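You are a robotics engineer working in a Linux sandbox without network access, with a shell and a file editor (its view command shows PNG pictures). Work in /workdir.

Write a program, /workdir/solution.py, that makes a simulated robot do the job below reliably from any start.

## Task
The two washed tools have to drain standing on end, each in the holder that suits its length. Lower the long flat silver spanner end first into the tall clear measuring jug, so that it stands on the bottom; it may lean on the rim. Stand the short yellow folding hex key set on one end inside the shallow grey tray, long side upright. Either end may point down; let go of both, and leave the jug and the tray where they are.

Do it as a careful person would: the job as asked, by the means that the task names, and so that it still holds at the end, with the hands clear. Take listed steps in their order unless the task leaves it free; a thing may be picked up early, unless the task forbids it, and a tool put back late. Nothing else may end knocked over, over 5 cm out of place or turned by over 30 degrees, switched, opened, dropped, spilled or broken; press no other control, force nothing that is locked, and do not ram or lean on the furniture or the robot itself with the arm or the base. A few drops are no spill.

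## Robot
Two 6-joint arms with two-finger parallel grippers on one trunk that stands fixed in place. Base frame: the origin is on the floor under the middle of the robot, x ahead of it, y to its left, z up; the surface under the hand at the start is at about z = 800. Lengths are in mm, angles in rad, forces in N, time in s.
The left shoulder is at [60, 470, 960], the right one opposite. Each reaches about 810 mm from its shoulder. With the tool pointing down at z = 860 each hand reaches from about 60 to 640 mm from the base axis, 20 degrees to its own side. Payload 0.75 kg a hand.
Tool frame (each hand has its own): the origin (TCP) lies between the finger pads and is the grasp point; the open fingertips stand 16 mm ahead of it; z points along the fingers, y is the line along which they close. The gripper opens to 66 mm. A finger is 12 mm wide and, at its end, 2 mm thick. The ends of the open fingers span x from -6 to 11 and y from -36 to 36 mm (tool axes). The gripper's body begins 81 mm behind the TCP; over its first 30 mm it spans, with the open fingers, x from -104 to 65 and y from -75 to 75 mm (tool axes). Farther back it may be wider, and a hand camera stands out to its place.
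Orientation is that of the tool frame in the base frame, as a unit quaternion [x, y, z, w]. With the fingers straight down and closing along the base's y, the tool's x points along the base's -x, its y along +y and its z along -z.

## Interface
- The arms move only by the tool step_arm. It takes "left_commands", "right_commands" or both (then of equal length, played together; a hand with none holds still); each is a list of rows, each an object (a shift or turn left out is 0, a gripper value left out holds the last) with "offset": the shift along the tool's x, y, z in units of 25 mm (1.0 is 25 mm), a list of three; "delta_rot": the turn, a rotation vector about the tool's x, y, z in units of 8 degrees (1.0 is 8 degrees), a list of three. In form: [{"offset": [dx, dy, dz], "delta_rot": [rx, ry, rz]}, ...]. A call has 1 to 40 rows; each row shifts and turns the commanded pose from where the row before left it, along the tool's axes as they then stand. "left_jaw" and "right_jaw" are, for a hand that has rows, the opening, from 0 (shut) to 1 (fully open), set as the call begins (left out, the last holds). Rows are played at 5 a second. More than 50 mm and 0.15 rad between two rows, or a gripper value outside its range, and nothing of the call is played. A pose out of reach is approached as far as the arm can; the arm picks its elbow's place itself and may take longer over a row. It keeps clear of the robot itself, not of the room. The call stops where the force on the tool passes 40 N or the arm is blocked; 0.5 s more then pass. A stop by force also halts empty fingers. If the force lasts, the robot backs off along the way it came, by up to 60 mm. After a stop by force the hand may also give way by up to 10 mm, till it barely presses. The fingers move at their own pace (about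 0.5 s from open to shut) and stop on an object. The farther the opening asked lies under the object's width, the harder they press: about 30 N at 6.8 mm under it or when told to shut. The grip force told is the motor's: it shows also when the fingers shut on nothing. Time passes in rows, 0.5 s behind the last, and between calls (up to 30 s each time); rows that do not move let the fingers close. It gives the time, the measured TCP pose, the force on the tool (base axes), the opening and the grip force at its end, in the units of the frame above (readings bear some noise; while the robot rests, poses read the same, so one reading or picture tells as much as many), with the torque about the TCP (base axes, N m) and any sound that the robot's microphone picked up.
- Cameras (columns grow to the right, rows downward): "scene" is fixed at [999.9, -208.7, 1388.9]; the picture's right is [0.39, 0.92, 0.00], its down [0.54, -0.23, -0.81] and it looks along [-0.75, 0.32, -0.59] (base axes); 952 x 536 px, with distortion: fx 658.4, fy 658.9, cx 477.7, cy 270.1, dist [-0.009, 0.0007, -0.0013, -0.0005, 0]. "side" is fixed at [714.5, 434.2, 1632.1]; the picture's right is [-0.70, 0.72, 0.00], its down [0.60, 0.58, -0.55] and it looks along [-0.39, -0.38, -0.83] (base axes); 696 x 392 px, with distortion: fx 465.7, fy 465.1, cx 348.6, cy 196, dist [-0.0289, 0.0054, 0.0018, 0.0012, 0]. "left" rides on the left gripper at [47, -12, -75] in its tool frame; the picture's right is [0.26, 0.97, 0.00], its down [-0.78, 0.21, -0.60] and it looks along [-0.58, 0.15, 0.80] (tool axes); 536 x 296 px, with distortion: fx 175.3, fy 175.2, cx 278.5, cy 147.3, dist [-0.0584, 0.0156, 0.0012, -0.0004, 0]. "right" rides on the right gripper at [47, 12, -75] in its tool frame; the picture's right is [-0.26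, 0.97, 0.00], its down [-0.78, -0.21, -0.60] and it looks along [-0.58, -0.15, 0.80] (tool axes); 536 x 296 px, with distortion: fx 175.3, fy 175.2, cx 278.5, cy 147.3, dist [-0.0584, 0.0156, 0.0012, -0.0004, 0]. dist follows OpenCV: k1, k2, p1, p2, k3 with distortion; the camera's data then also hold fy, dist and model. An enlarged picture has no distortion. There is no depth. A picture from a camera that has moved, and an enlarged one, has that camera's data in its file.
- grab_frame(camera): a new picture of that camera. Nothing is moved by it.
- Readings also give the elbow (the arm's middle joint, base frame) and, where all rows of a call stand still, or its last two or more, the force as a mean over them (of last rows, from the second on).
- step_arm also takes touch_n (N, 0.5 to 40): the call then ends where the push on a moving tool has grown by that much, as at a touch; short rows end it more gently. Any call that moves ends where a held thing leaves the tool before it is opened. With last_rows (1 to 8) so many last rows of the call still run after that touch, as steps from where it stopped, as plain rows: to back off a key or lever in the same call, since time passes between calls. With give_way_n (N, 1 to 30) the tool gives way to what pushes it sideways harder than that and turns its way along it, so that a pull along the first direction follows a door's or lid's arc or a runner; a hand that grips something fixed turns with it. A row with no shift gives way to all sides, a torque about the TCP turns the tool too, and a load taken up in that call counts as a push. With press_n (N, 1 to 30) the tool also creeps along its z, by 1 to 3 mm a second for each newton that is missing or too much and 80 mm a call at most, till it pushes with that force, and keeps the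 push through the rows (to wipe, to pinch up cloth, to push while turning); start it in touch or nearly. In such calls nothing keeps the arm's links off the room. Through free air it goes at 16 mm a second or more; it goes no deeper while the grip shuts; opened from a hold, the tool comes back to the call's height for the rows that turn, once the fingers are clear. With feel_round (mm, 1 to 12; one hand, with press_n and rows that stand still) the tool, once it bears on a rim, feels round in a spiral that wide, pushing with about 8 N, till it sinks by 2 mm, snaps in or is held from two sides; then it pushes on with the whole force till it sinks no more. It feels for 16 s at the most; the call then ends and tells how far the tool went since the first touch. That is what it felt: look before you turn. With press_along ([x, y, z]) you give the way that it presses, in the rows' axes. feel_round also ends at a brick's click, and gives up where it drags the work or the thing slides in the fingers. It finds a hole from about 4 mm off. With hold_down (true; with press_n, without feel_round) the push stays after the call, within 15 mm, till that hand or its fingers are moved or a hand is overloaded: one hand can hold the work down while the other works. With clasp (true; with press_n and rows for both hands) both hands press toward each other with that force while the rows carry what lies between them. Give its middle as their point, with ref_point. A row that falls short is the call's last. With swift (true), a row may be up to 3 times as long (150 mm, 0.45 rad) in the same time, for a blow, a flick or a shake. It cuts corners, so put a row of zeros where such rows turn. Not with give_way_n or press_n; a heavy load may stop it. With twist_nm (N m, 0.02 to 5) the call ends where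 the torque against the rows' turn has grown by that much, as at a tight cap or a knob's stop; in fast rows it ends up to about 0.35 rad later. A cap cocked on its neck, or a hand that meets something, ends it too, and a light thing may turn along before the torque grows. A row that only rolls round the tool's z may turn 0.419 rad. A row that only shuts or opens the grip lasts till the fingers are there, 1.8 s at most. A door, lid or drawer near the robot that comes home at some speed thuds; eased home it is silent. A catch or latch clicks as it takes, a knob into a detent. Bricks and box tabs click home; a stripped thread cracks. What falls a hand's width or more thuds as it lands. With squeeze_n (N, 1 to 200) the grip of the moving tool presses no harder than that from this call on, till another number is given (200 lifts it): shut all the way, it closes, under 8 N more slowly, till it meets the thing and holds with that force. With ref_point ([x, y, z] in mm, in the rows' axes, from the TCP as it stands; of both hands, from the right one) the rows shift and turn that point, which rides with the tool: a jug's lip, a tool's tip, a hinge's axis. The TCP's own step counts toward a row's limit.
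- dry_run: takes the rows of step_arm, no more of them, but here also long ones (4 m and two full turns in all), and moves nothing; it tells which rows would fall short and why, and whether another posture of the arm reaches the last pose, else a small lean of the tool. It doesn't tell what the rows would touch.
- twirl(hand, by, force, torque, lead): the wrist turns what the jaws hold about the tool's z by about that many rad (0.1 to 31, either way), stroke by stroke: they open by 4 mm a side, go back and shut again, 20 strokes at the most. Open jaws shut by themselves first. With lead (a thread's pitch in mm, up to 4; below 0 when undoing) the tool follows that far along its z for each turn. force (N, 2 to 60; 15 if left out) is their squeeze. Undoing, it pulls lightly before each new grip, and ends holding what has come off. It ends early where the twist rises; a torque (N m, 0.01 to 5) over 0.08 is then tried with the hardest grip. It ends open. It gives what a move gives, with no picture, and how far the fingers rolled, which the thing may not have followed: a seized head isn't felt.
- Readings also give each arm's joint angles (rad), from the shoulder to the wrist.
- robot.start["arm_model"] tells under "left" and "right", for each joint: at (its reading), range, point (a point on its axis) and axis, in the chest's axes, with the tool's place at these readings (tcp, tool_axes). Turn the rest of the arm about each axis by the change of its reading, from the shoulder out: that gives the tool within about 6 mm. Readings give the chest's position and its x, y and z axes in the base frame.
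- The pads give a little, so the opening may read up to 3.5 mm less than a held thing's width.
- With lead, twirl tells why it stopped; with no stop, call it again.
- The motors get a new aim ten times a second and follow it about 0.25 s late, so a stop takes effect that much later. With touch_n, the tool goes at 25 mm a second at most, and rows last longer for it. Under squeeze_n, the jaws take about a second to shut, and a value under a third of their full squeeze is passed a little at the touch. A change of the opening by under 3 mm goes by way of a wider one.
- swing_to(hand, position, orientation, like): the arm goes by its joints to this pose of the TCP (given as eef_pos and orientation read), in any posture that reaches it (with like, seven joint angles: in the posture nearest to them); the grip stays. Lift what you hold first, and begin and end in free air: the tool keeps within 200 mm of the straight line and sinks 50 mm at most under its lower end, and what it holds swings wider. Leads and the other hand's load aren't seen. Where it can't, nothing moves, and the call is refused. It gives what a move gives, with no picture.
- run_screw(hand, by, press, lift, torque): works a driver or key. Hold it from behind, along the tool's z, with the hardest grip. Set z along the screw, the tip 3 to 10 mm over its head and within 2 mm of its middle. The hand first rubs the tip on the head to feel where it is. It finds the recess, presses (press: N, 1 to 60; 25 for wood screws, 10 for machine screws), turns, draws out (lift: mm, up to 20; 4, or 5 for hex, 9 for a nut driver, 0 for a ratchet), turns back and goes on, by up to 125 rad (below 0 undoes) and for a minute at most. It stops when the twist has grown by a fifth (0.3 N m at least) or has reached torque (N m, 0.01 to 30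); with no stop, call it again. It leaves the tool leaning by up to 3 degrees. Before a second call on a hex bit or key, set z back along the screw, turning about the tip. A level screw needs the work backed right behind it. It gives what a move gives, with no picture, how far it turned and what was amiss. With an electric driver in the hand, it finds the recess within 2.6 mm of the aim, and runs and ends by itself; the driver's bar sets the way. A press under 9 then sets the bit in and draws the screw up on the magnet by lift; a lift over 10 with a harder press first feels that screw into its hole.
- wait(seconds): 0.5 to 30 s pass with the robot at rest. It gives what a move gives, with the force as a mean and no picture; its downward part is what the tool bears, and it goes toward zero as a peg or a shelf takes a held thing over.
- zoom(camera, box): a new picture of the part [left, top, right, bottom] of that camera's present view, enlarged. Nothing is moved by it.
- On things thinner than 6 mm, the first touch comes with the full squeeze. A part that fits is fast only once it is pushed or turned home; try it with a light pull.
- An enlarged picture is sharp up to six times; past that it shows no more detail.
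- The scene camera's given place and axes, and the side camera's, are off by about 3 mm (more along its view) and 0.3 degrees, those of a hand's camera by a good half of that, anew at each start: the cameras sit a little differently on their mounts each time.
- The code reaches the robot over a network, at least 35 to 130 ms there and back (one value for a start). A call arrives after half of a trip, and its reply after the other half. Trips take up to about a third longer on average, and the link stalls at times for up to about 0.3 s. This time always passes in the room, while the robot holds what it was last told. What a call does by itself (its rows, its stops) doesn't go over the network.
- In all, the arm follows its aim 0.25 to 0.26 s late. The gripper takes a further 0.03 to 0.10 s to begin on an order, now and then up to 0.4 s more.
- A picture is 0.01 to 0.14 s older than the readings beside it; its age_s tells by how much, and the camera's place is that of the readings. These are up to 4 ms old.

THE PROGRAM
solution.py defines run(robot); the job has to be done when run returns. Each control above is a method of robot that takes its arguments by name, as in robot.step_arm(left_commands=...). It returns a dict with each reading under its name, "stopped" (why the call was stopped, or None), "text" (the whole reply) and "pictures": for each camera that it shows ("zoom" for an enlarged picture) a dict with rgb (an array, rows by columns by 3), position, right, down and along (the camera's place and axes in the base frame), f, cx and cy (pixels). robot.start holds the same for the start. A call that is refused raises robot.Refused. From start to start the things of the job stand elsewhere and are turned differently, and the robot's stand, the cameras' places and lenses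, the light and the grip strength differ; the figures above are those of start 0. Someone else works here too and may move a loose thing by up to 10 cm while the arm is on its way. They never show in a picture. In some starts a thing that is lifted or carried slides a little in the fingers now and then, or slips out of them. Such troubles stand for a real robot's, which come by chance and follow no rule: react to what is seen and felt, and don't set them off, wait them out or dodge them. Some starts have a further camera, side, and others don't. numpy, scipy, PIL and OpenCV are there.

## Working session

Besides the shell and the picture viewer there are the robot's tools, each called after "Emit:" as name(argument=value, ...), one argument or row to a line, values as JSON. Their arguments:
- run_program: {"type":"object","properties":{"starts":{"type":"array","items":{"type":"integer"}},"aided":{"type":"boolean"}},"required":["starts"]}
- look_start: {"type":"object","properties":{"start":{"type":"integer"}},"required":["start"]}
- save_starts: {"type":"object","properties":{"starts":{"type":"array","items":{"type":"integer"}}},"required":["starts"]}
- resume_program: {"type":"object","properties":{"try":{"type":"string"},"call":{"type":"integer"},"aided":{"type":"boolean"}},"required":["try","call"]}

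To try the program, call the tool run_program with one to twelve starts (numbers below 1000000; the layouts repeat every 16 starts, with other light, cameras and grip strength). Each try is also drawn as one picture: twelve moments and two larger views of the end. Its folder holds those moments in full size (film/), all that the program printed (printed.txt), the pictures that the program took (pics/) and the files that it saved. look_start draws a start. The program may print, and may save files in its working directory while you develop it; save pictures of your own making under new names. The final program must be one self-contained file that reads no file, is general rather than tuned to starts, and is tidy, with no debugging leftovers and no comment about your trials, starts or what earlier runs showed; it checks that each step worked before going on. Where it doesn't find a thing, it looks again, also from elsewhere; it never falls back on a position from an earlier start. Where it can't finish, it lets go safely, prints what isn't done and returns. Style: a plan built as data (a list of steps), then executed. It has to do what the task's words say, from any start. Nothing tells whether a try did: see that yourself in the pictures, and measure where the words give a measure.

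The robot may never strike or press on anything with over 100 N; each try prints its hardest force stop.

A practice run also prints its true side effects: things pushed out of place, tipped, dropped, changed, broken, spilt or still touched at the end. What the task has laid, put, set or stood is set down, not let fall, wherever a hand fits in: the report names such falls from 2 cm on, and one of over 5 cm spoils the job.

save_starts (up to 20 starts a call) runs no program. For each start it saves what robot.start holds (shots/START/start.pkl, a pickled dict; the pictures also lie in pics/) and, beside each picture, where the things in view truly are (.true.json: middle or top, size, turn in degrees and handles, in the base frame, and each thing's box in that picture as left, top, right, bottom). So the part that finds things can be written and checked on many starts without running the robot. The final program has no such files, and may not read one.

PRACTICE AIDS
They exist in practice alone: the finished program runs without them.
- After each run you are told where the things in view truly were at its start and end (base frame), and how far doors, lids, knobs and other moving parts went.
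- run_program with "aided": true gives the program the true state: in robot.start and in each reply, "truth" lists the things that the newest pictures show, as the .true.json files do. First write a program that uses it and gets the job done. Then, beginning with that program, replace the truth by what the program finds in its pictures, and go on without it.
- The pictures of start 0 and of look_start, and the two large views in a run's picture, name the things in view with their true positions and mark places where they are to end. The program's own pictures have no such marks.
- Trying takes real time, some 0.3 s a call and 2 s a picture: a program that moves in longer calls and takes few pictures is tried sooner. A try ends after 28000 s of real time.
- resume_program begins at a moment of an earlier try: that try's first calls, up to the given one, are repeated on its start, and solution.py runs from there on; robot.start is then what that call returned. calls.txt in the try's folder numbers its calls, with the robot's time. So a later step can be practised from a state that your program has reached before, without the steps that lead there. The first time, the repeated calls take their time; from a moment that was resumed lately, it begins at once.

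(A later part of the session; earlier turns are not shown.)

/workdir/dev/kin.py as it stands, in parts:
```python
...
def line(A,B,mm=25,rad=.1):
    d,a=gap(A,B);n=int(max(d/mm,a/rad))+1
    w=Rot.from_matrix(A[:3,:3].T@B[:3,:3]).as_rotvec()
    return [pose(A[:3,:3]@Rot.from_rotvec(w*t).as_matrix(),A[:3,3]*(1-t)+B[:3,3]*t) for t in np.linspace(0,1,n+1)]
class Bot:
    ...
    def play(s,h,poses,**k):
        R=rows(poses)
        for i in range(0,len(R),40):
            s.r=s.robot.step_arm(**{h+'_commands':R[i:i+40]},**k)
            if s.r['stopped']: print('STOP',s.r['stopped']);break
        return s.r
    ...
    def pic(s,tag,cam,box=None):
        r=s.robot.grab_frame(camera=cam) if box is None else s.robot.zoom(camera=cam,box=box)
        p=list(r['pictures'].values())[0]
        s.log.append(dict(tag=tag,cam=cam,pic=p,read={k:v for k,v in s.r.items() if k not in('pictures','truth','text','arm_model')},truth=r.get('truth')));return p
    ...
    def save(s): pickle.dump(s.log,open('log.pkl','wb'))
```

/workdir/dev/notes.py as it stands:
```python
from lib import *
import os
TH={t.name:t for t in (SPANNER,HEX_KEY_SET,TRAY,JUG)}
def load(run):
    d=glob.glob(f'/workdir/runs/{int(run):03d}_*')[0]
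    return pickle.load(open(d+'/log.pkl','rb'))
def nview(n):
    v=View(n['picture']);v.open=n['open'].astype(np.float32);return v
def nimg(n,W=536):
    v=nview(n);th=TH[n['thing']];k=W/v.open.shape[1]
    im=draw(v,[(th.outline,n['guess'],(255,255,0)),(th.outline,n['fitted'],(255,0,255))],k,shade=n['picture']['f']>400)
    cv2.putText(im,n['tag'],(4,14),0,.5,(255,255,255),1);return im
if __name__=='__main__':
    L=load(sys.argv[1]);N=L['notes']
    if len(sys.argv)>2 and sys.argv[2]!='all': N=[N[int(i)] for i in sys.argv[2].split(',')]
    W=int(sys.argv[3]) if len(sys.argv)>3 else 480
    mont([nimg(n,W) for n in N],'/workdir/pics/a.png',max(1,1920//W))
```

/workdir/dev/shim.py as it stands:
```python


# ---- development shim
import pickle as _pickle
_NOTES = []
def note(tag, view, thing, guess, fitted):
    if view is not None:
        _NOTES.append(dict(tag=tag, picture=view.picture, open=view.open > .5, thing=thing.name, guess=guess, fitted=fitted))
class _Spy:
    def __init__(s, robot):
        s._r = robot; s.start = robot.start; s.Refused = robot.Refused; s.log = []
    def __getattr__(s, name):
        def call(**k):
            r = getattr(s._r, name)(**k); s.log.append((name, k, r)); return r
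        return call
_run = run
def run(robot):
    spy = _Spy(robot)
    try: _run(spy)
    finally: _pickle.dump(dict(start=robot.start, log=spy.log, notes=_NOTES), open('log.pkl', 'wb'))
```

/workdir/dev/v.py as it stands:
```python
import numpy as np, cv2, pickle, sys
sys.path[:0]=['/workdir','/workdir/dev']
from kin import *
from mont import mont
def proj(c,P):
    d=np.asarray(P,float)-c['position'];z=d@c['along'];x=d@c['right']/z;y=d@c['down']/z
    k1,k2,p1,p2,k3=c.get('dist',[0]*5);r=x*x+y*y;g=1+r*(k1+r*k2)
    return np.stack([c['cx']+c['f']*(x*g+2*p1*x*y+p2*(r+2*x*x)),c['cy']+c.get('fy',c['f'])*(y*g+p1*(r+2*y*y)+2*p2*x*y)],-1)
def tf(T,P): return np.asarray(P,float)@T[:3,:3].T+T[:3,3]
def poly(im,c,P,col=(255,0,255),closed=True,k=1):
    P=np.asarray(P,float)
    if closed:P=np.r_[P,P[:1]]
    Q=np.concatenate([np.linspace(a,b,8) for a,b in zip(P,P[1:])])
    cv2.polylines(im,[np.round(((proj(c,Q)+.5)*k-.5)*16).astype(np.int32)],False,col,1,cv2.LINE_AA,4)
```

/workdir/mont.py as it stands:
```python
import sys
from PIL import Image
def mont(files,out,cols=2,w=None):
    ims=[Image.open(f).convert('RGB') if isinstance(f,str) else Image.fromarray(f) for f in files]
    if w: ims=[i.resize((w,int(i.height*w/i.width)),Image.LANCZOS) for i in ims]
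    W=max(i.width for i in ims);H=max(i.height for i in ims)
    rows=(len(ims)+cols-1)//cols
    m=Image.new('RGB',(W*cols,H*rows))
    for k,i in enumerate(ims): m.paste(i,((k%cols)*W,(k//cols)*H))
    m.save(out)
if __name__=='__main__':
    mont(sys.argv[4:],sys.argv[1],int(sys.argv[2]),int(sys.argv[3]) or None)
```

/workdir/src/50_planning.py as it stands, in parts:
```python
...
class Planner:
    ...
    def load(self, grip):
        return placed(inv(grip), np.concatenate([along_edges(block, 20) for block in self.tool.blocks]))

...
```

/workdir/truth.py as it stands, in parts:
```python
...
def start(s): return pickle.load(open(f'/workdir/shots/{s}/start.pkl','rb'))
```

Emit:
run_program(
  starts=[0],
)

```text
start 0: the program ran to its end; ended at 36 s after 28 calls; force stops 0; side effects: none; picture: runs/005_start0/film.png
truly, at the start (base frame, mm): spanner middle [419.0, -162.0, 805.0], turned -169.0 degrees; jug top [458.0, 32.0, 804.0], turned 162.0 degrees; hex key set middle [470.0, 345.0, 814.0], turned 66.0 degrees; clip tray top [400.0, 196.0, 804.0], turned -87.0 degrees; measuring jug middle [444.0, 36.0, 872.0], turned 162.0 degrees; hose clips tray middle [400.0, 196.0, 822.0], turned -87.0 degrees; test front clamp lever middle [595.0, 100.0, 851.0], turned to 42.0 degrees (shut 0.0, open 42.0); test front clamp arm middle [637.0, 100.0, 845.0], turned to 80.0 degrees (shut 0.0, open 80.0); loose bypass pump outlet elbow middle [553.0, 371.0, 851.0], turned to 0.0 degrees (shut 0.0, open -90.0); pressure switch pump middle [614.0, -291.0, 847.0], turned -90.0 degrees; loose switch pump outlet elbow middle [553.0, -364.0, 851.0], turned to 0.0 degrees (shut 0.0, open -90.0); black pump lead middle [692.0, -197.0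, 806.0]; red pump lead middle [689.0, -203.0, 806.0]; long brass hose barb middle [546.0, -393.0, 851.0], turned 90.0 degrees
truly, at the end (base frame, mm): spanner middle [392.0, -158.0, 805.0], turned -180.0 degrees; jug top [458.0, 32.0, 804.0], turned 162.0 degrees; hex key set middle [470.0, 345.0, 814.0], turned 66.0 degrees; clip tray top [400.0, 196.0, 804.0], turned -87.0 degrees; measuring jug middle [444.0, 36.0, 872.0], turned 162.0 degrees; loose switch pump outlet elbow middle [553.0, -364.0, 851.0], turned to 0.0 degrees (shut 0.0, open -90.0); pressure switch pump middle [614.0, -291.0, 847.0], turned -90.0 degrees; long brass hose barb middle [546.0, -393.0, 851.0], turned 90.0 degrees; red pump lead middle [689.0, -203.0, 806.0]; black pump lead middle [692.0, -197.0, 806.0]; test front clamp lever middle [595.0, 100.0, 851.0], turned to 42.0 degrees (shut 0.0, open 42.0); loose switch pump inlet elbow middle [677.0, -364.0, 851.0], turned to 0.0 degrees (shut 0.0, open -90.0); hose clips tray middle [400.0, 196.0, 822.0], turned -87.0 degrees; long brass hose barb middle [684.0, -393.0, 851.0], turned 90.0 degrees; test front clamp arm middle [637.0, 100.0, 845.0], turned to 80.0 degrees (shut 0.0, open 80.0); loose switch pump connector middle [723.0, -327.0, 807.0], turned -86.0 degrees
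truly, parts that move: test front clamp lever turns from 0 (shut) to 42 (open) degrees: 42 at the start, 42 to 42 on the way, 42 at the end; test front clamp arm turns from 0 (shut) to 80 (open) degrees: 80 at the start, 80 to 80 on the way, 80 at the end; loose bypass pump outlet elbow turns from 0 (shut) to -90 (open) degrees: 0 at the start, 0 to 0 on the way, 0 at the end; loose switch pump outlet elbow turns from 0 (shut) to -90 (open) degrees: 0 at the start, 0 to 0 on the way, 0 at the end; loose switch pump inlet elbow turns from 0 (shut) to -90 (open) degrees: 0 at the start, 0 to 0 on the way, 0 at the end
spanner [ 415.7 -162.2  805.5] -169.6 [0.84 1.  ]
jug [451.8  32.4 800. ] 160.7 [0.85 1.  ]
hex key set [462.8 346.8 814. ] 66.4 [0.99 1.  ]
tray [393.4 196.6 800. ] 3.1 [0.88 1.  ]
spanner right [1. 0. 0.] slant 25.0 cost 2.3
   hand look [0.84 1.  ] [ 10.2 -23.   -0.4] local [-5.9 24.5 -0.4] [ 2.2 -0.6 -3.3]
   hand look [0.82 1.  ] [ 3.4  4.1 -2.2] local [-3.9 -3.7 -2.1] [-0.3  0.1  0.2]
   hand look [0.79 1.  ] [ 0.4  2.5 -0.8] local [-0.7 -2.4 -0.7] [0.1 0.1 0.1]
   down [ 2.2 -2.   7. ] [3.4, 3.2, 4.5]
   down [ 2.2 -1.4  7. ] [1.9, 1.7, 5.9]
   down [ 2.2 -1.5  5.3] [2.0, 2.2, 6.4]
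   down [ 2.1 -1.4  3.5] [0.8, 1.3, 6.4]
   down [ 2.2 -1.4  1.7] [1.1, 1.3, 6.1]
   gap 23.0 30.2 [ 2.3 -1.3  1.4] [-0.2, -2.5, 5.4]
SETBACK the right arm stopped: stopped in row 9 (right hand): the held thing left the tool; the commanded pose is now the measured one
```

```bash
cd /workdir/dev; python3 notes.py 5 all 640; ls ../runs/005_start0/film; tail -5 ../runs/005_start0/calls.txt
```

```text
00_0s.png
01_8s.png
02_8s.png
03_8s.png
04_15s.png
05_15s.png
06_21s.png
07_21s.png
08_26s.png
09_32s.png
10_32s.png
11_36s.png
24 31.8 s step_arm
25 32.9 s step_arm
26 33.0 s grab_frame
27 33.0 s zoom
28 35.5 s step_arm
```

View /workdir/pics/a.png

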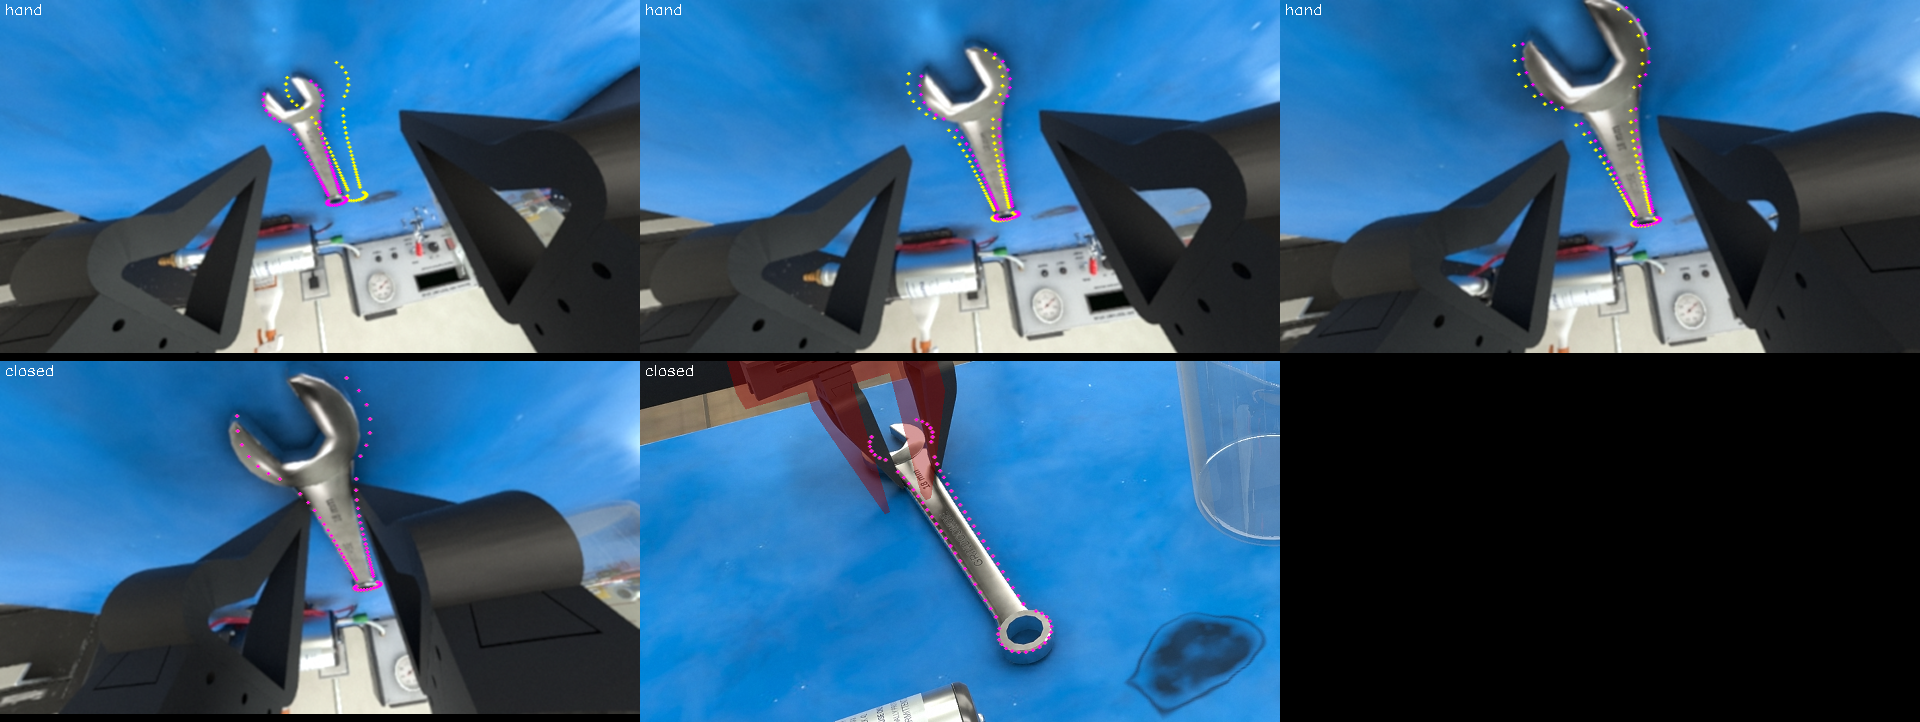

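View /workdir/runs/005_start0/film.png

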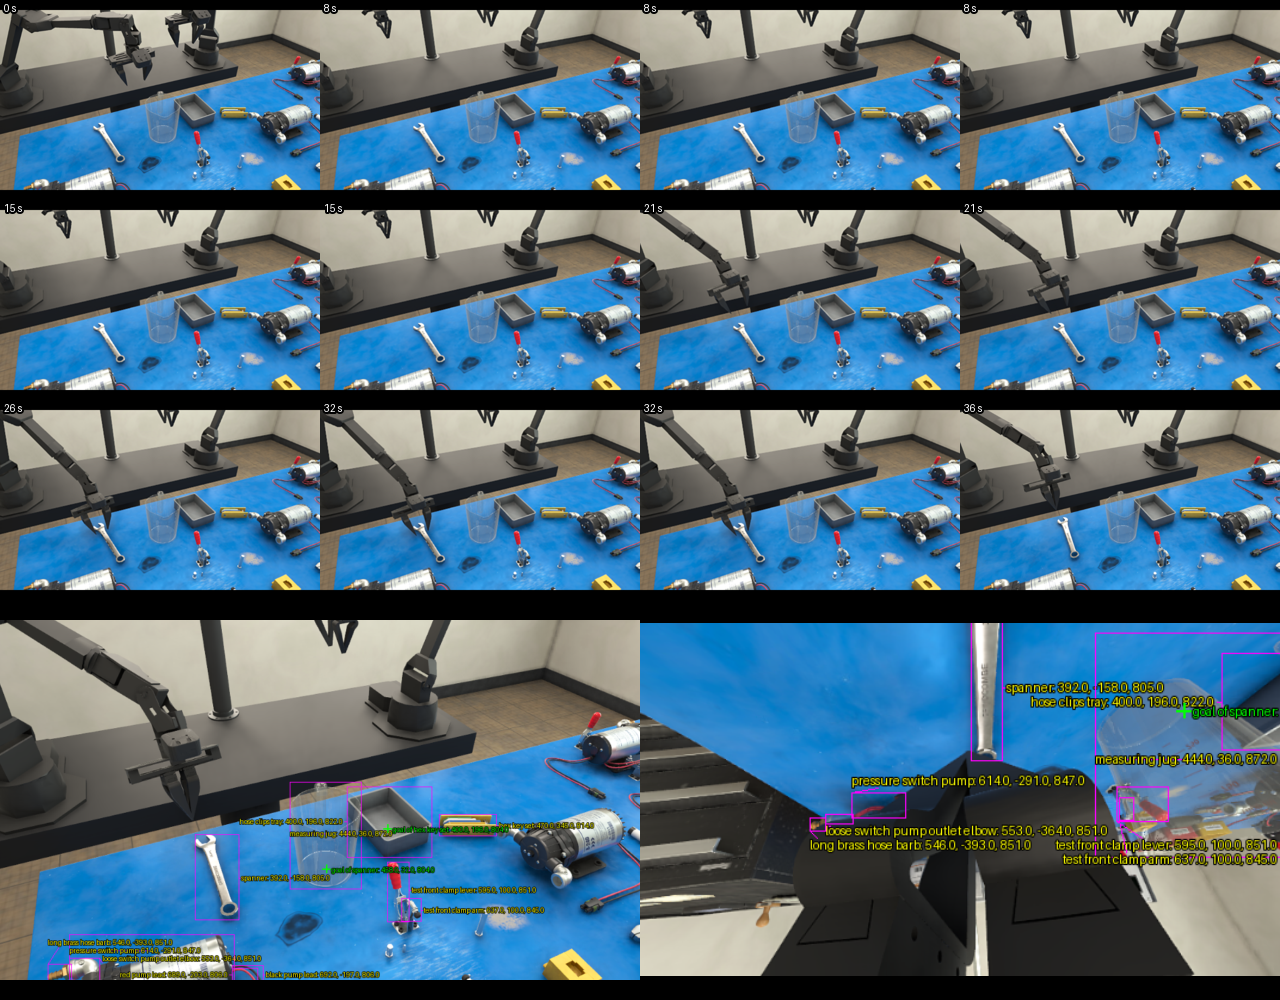

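```bash
cd /workdir; cat dev/kin.py > solution.py; cat >> solution.py <<'E'
def run(robot):
    b=Bot(robot);h='right'
    print([k for k in robot.start], list(robot.start['pictures']))
    def up(d):
        T=b.T(h);U=T.copy();U[2,3]+=d;b.play(h,line(T,U,10))
        print(d,b.r['right_eef_pos'],b.r['right_force'],b.r['right_moment'],b.r['right_finger_gap'])
    for k in range(4): up(-1.5)
    b.pic('side','side',[200,100,320,210])
    b.r=robot.step_arm(right_commands=[{}],right_jaw=0); print(b.r['right_finger_gap'],b.r['right_finger_force'])
    for d in (0,15,15,20,30,30,40):
        up(d); b.pic('s','scene',[240,230,420,470]); b.pic('h','right')
    b.save()
E
```

```text
(no output)
```

Emit:
resume_program(
  try="005_start0",
  call=24,
)

```text
start 0: the program ran to its end; ended at 45 s after 27 calls; force stops 1, the hardest at 40 N; side effects: none; picture: runs/006_start0/film.png
truly, at the start (base frame, mm): spanner middle [419.0, -162.0, 805.0], turned -169.0 degrees; jug top [458.0, 32.0, 804.0], turned 162.0 degrees; hex key set middle [470.0, 345.0, 814.0], turned 66.0 degrees; clip tray top [400.0, 196.0, 804.0], turned -87.0 degrees; measuring jug middle [444.0, 36.0, 872.0], turned 162.0 degrees; hose clips tray middle [400.0, 196.0, 822.0], turned -87.0 degrees; test front clamp lever middle [595.0, 100.0, 851.0], turned to 42.0 degrees (shut 0.0, open 42.0); test front clamp arm middle [637.0, 100.0, 845.0], turned to 80.0 degrees (shut 0.0, open 80.0); loose bypass pump outlet elbow middle [553.0, 371.0, 851.0], turned to 0.0 degrees (shut 0.0, open -90.0); pressure switch pump middle [614.0, -291.0, 847.0], turned -90.0 degrees; loose switch pump outlet elbow middle [553.0, -364.0, 851.0], turned to 0.0 degrees (shut 0.0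, open -90.0); black pump lead middle [692.0, -197.0, 806.0]; red pump lead middle [689.0, -203.0, 806.0]; long brass hose barb middle [546.0, -393.0, 851.0], turned 90.0 degrees
truly, at the end (base frame, mm): spanner middle [420.0, -162.0, 805.0], turned -166.0 degrees; jug top [458.0, 32.0, 804.0], turned 162.0 degrees; hex key set middle [470.0, 345.0, 814.0], turned 66.0 degrees; clip tray top [400.0, 196.0, 804.0], turned -87.0 degrees; measuring jug middle [444.0, 36.0, 872.0], turned 162.0 degrees; loose switch pump outlet elbow middle [553.0, -364.0, 851.0], turned to 0.0 degrees (shut 0.0, open -90.0); pressure switch pump middle [614.0, -291.0, 847.0], turned -90.0 degrees; long brass hose barb middle [546.0, -393.0, 851.0], turned 90.0 degrees; red pump lead middle [689.0, -203.0, 806.0]; black pump lead middle [692.0, -197.0, 806.0]; loose switch pump inlet elbow middle [677.0, -364.0, 851.0], turned to 0.0 degrees (shut 0.0, open -90.0); test front clamp lever middle [595.0, 100.0, 851.0], turned to 42.0 degrees (shut 0.0, open 42.0); long brass hose barb middle [684.0, -393.0, 851.0], turned 90.0 degrees; hose clips tray middle [400.0, 196.0, 822.0], turned -87.0 degrees; test front clamp arm middle [637.0, 100.0, 845.0], turned to 80.0 degrees (shut 0.0, open 80.0); loose switch pump connector middle [723.0, -327.0, 807.0], turned -86.0 degrees
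truly, parts that move: test front clamp lever turns from 0 (shut) to 42 (open) degrees: 42 at the start, 42 to 42 on the way, 42 at the end; test front clamp arm turns from 0 (shut) to 80 (open) degrees: 80 at the start, 80 to 80 on the way, 80 at the end; loose bypass pump outlet elbow turns from 0 (shut) to -90 (open) degrees: 0 at the start, 0 to 0 on the way, 0 at the end; loose switch pump outlet elbow turns from 0 (shut) to -90 (open) degrees: 0 at the start, 0 to 0 on the way, 0 at the end; loose switch pump inlet elbow turns from 0 (shut) to -90 (open) degrees: 0 at the start, 0 to 0 on the way, 0 at the end
['stopped', 'text', 'time', 'left_eef_pos', 'left_orientation', 'left_force', 'left_moment', 'left_finger_gap', 'left_finger_force', 'left_joint angles', 'left_elbow', 'right_eef_pos', 'right_orientation', 'right_force', 'right_moment', 'right_finger_gap', 'right_finger_force', 'right_joint angles', 'right_elbow', "right joints allow a turn about the tool's z of", 'chest position', 'chest axes', 'pictures', 'arm_model'] []
-1.5 [372.0, -187.0, 817.5] [0.3, 1.1, 9.0] [-0.31, 0.13, -0.22] 46.1
-1.5 [371.8, -187.3, 817.6] [-1.3, -0.9, 11.4] [-0.42, 0.12, -0.26] 46.4
-1.5 [371.9, -187.2, 817.6] [-2.1, 1.5, 16.2] [-0.62, 0.18, -0.34] 46.4
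-1.5 [372.0, -187.1, 817.7] [-5.4, -1.1, 19.7] [-0.7, 0.2, -0.42] 46.7
36.2 0.1
0 [371.7, -188.4, 817.5] [-3.6, -4.1, -0.7] [0.25, -0.07, 0.2] 36.2
15 [368.7, -192.8, 819.9] [-0.6, -0.5, -10.1] [0.1, -0.06, 0.08] 36.2
15 [368.6, -193.3, 834.7] [-0.3, -0.7, -10.6] [0.23, -0.12, 0.16] 36.2
20 [369.1, -193.2, 855.7] [-0.3, 0.4, -10.1] [0.22, -0.13, 0.2] 36.2
30 [369.4, -192.9, 885.1] [0.4, -0.4, -9.6] [0.2, -0.18, 0.15] 36.2
30 [368.4, -193.5, 914.7] [0.7, 0.6, -9.2] [0.22, -0.16, 0.16] 36.2
40 [368.4, -193.1, 954.6] [0.4, 0.3, -9.1] [0.21, -0.18, 0.15] 36.2
```

```bash
cd /workdir; sed -i 's/for k in range(4): up(-1.5)/pass/; s/print(\[k for k in robot.start\].*//' solution.py; tail -12 solution.py
```

```text
def run(robot):
    b=Bot(robot);h='right'
    
    def up(d):
        T=b.T(h);U=T.copy();U[2,3]+=d;b.play(h,line(T,U,10))
        print(d,b.r['right_eef_pos'],b.r['right_force'],b.r['right_moment'],b.r['right_finger_gap'])
    pass
    b.pic('side','side',[200,100,320,210])
    b.r=robot.step_arm(right_commands=[{}],right_jaw=0); print(b.r['right_finger_gap'],b.r['right_finger_force'])
    for d in (0,15,15,20,30,30,40):
        up(d); b.pic('s','scene',[240,230,420,470]); b.pic('h','right')
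    b.save()
```

Emit:
resume_program(
  try="005_start0",
  call=24,
)

```text
start 0: the program ran to its end; ended at 42 s after 23 calls; force stops 0; side effects: none; picture: runs/007_start0/film.png
truly, at the start (base frame, mm): spanner middle [419.0, -162.0, 805.0], turned -169.0 degrees; jug top [458.0, 32.0, 804.0], turned 162.0 degrees; hex key set middle [470.0, 345.0, 814.0], turned 66.0 degrees; clip tray top [400.0, 196.0, 804.0], turned -87.0 degrees; measuring jug middle [444.0, 36.0, 872.0], turned 162.0 degrees; hose clips tray middle [400.0, 196.0, 822.0], turned -87.0 degrees; test front clamp lever middle [595.0, 100.0, 851.0], turned to 42.0 degrees (shut 0.0, open 42.0); test front clamp arm middle [637.0, 100.0, 845.0], turned to 80.0 degrees (shut 0.0, open 80.0); loose bypass pump outlet elbow middle [553.0, 371.0, 851.0], turned to 0.0 degrees (shut 0.0, open -90.0); pressure switch pump middle [614.0, -291.0, 847.0], turned -90.0 degrees; loose switch pump outlet elbow middle [553.0, -364.0, 851.0], turned to 0.0 degrees (shut 0.0, open -90.0); black pump lead middle [692.0, -197.0, 806.0]; red pump lead middle [689.0, -203.0, 806.0]; long brass hose barb middle [546.0, -393.0, 851.0], turned 90.0 degrees
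truly, at the end (base frame, mm): spanner middle [386.0, -168.0, 805.0], turned -174.0 degrees; jug top [458.0, 32.0, 804.0], turned 162.0 degrees; hex key set middle [470.0, 345.0, 814.0], turned 66.0 degrees; clip tray top [400.0, 196.0, 804.0], turned -87.0 degrees; measuring jug middle [444.0, 36.0, 872.0], turned 162.0 degrees; loose switch pump outlet elbow middle [553.0, -364.0, 851.0], turned to 0.0 degrees (shut 0.0, open -90.0); pressure switch pump middle [614.0, -291.0, 847.0], turned -90.0 degrees; long brass hose barb middle [546.0, -393.0, 851.0], turned 90.0 degrees; red pump lead middle [689.0, -203.0, 806.0]; black pump lead middle [692.0, -197.0, 806.0]; loose switch pump inlet elbow middle [677.0, -364.0, 851.0], turned to 0.0 degrees (shut 0.0, open -90.0); test front clamp lever middle [595.0, 100.0, 851.0], turned to 42.0 degrees (shut 0.0, open 42.0); long brass hose barb middle [684.0, -393.0, 851.0], turned 90.0 degrees; hose clips tray middle [400.0, 196.0, 822.0], turned -87.0 degrees; test front clamp arm middle [637.0, 100.0, 845.0], turned to 80.0 degrees (shut 0.0, open 80.0); loose switch pump connector middle [723.0, -327.0, 807.0], turned -86.0 degrees
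truly, parts that move: test front clamp lever turns from 0 (shut) to 42 (open) degrees: 42 at the start, 42 to 42 on the way, 42 at the end; test front clamp arm turns from 0 (shut) to 80 (open) degrees: 80 at the start, 80 to 80 on the way, 80 at the end; loose bypass pump outlet elbow turns from 0 (shut) to -90 (open) degrees: 0 at the start, 0 to 0 on the way, 0 at the end; loose switch pump outlet elbow turns from 0 (shut) to -90 (open) degrees: 0 at the start, 0 to 0 on the way, 0 at the end; loose switch pump inlet elbow turns from 0 (shut) to -90 (open) degrees: 0 at the start, 0 to 0 on the way, 0 at the end
23.0 30.0
0 [371.8, -186.9, 817.7] [-1.5, -4.5, 4.7] [0.34, -0.13, 0.21] 23.0
15 [367.1, -191.6, 817.4] [2.4, 2.3, -9.2] [0.31, -0.15, 0.19] 23.0
15 [365.1, -194.3, 827.4] [-0.9, -0.6, -11.6] [0.23, -0.11, 0.19] 23.0
20 [364.6, -194.4, 847.4] [-0.4, -0.6, -12.2] [0.22, -0.17, 0.18] 23.0
30 [365.0, -194.1, 877.5] [0.7, -0.9, -11.5] [0.22, -0.17, 0.13] 22.7
STOP stopped in row 3 (right hand): the held thing left the tool; the commanded pose is now the measured one
30 [365.9, -193.6, 909.8] [0.2, -0.8, 2.8] [-0.23, 0.22, -0.21] 0.0
40 [364.0, -195.8, 934.8] [1.2, 0.4, -10.0] [0.2, -0.18, 0.09] 0.0
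```

```bash
cd /workdir/dev; python3 -c "
from v import *
L=pickle.load(open('/workdir/runs/007_start0/log.pkl','rb'))
mont([l['pic']['rgb'][:,200:750] for l in L if l['tag']=='s']+[L[0]['pic']['rgb']]+[l['pic']['rgb'] for l in L if l['tag']=='h'][::2],'/workdir/pics/a.png',4,450)"
```

```text
(no output)
```

View /workdir/pics/a.png

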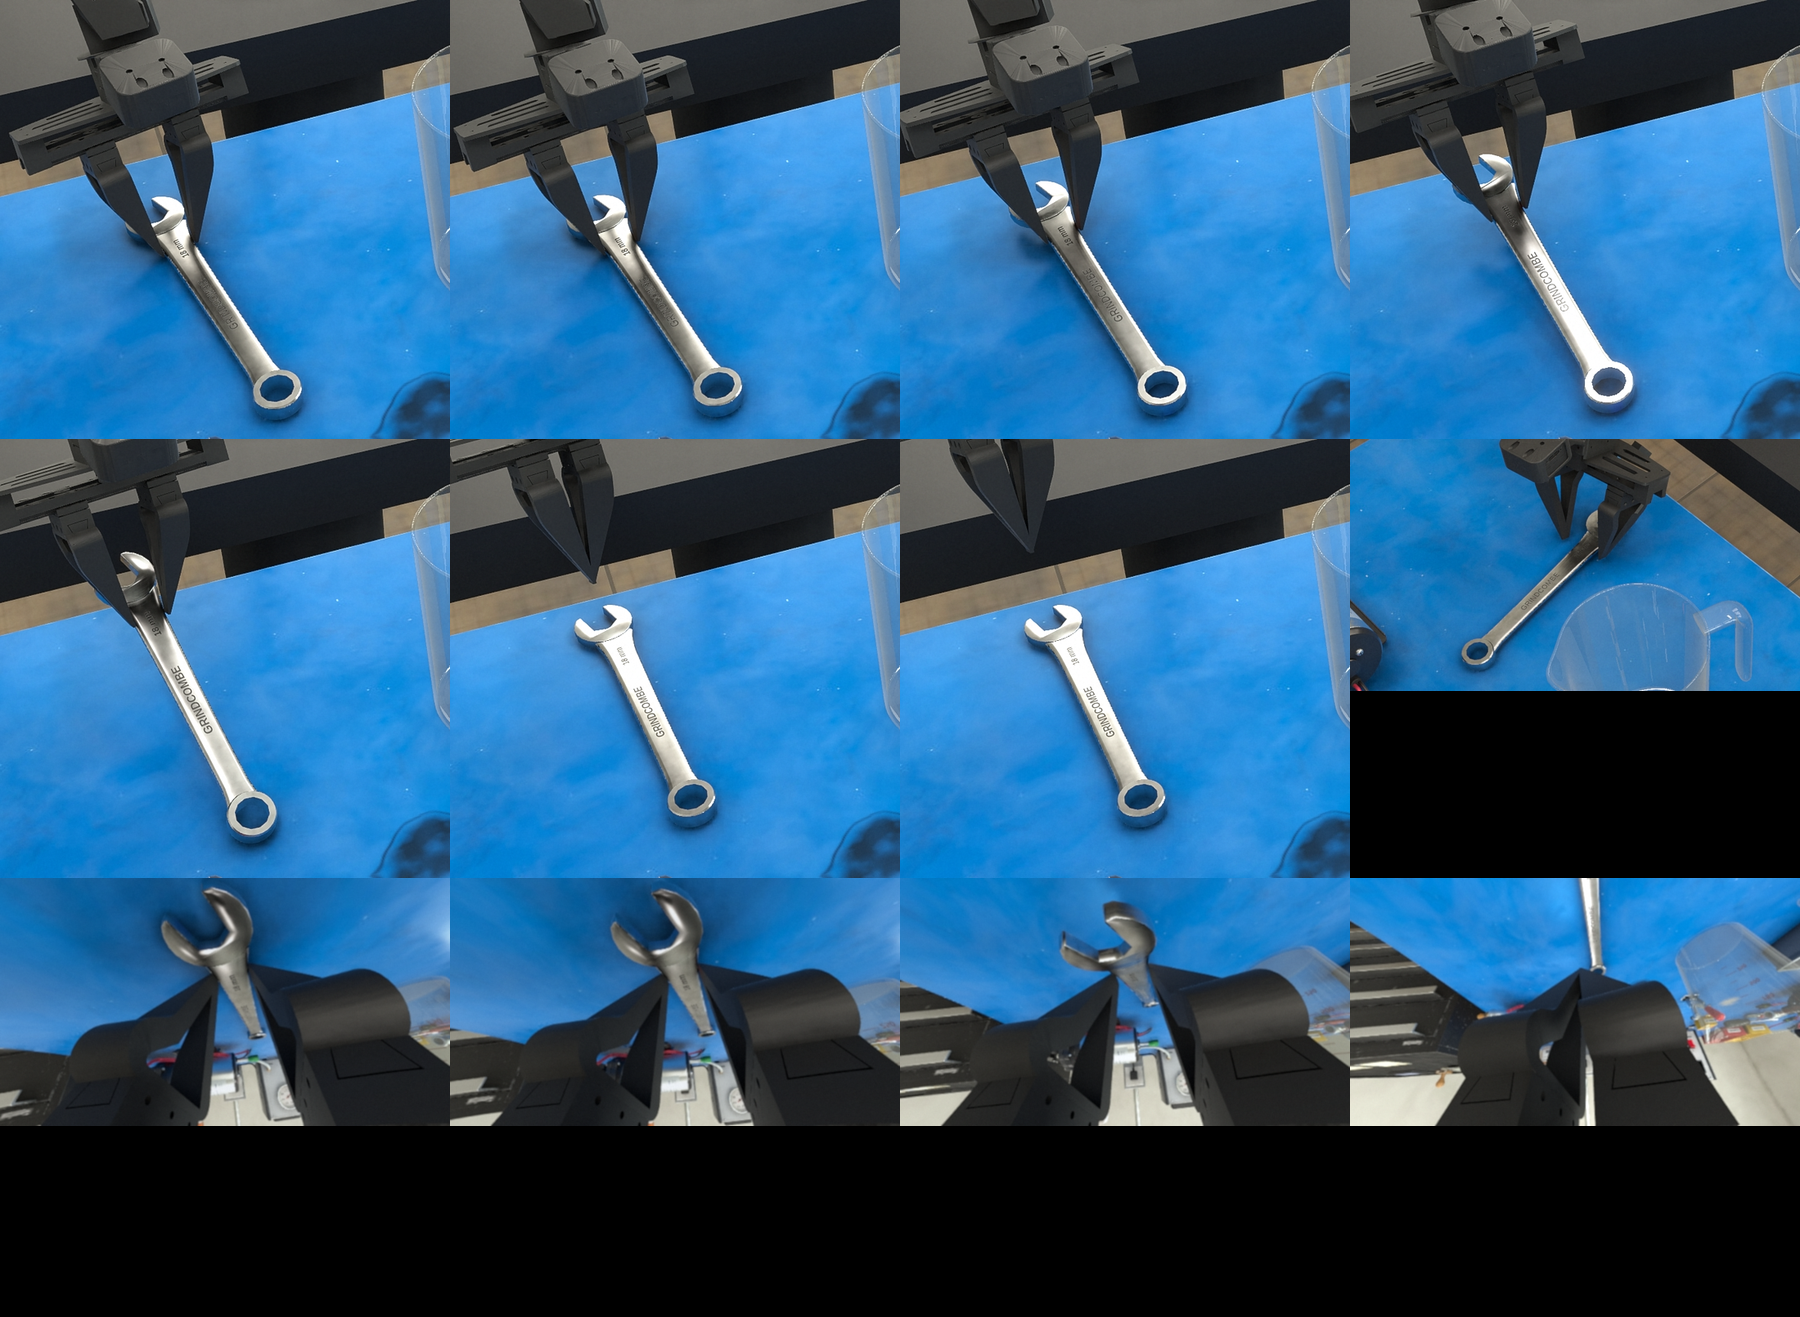

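```bash
cd /workdir; ls; ls runs; wc -l src/*.py dev/*.py; cat build.sh
```

```text
__pycache__
build.sh
dev
mont.py
pics
runs
shots
solution.py
src
start0
truth.py
002_start0
003_start0
004_start0
005_start0
006_start0
007_start0
   93 src/10_geometry.py
   92 src/20_arm.py
  151 src/30_shapes.py
  237 src/40_vision.py
  213 src/50_planning.py
   75 src/60_rig.py
  106 src/70_steps.py
   72 dev/kin.py
   25 dev/lib.py
   17 dev/notes.py
   20 dev/shim.py
   23 dev/t1.py
   16 dev/t2.py
   15 dev/t3.py
   22 dev/t4.py
   11 dev/t5.py
   30 dev/t6.py
   14 dev/v.py
 1232 total
#!/bin/bash
cd /workdir; cat src/*.py > solution.py
[ "$1" = final ] || cat dev/shim.py >> solution.py
python3 -m py_compile solution.py && wc -l solution.py
```

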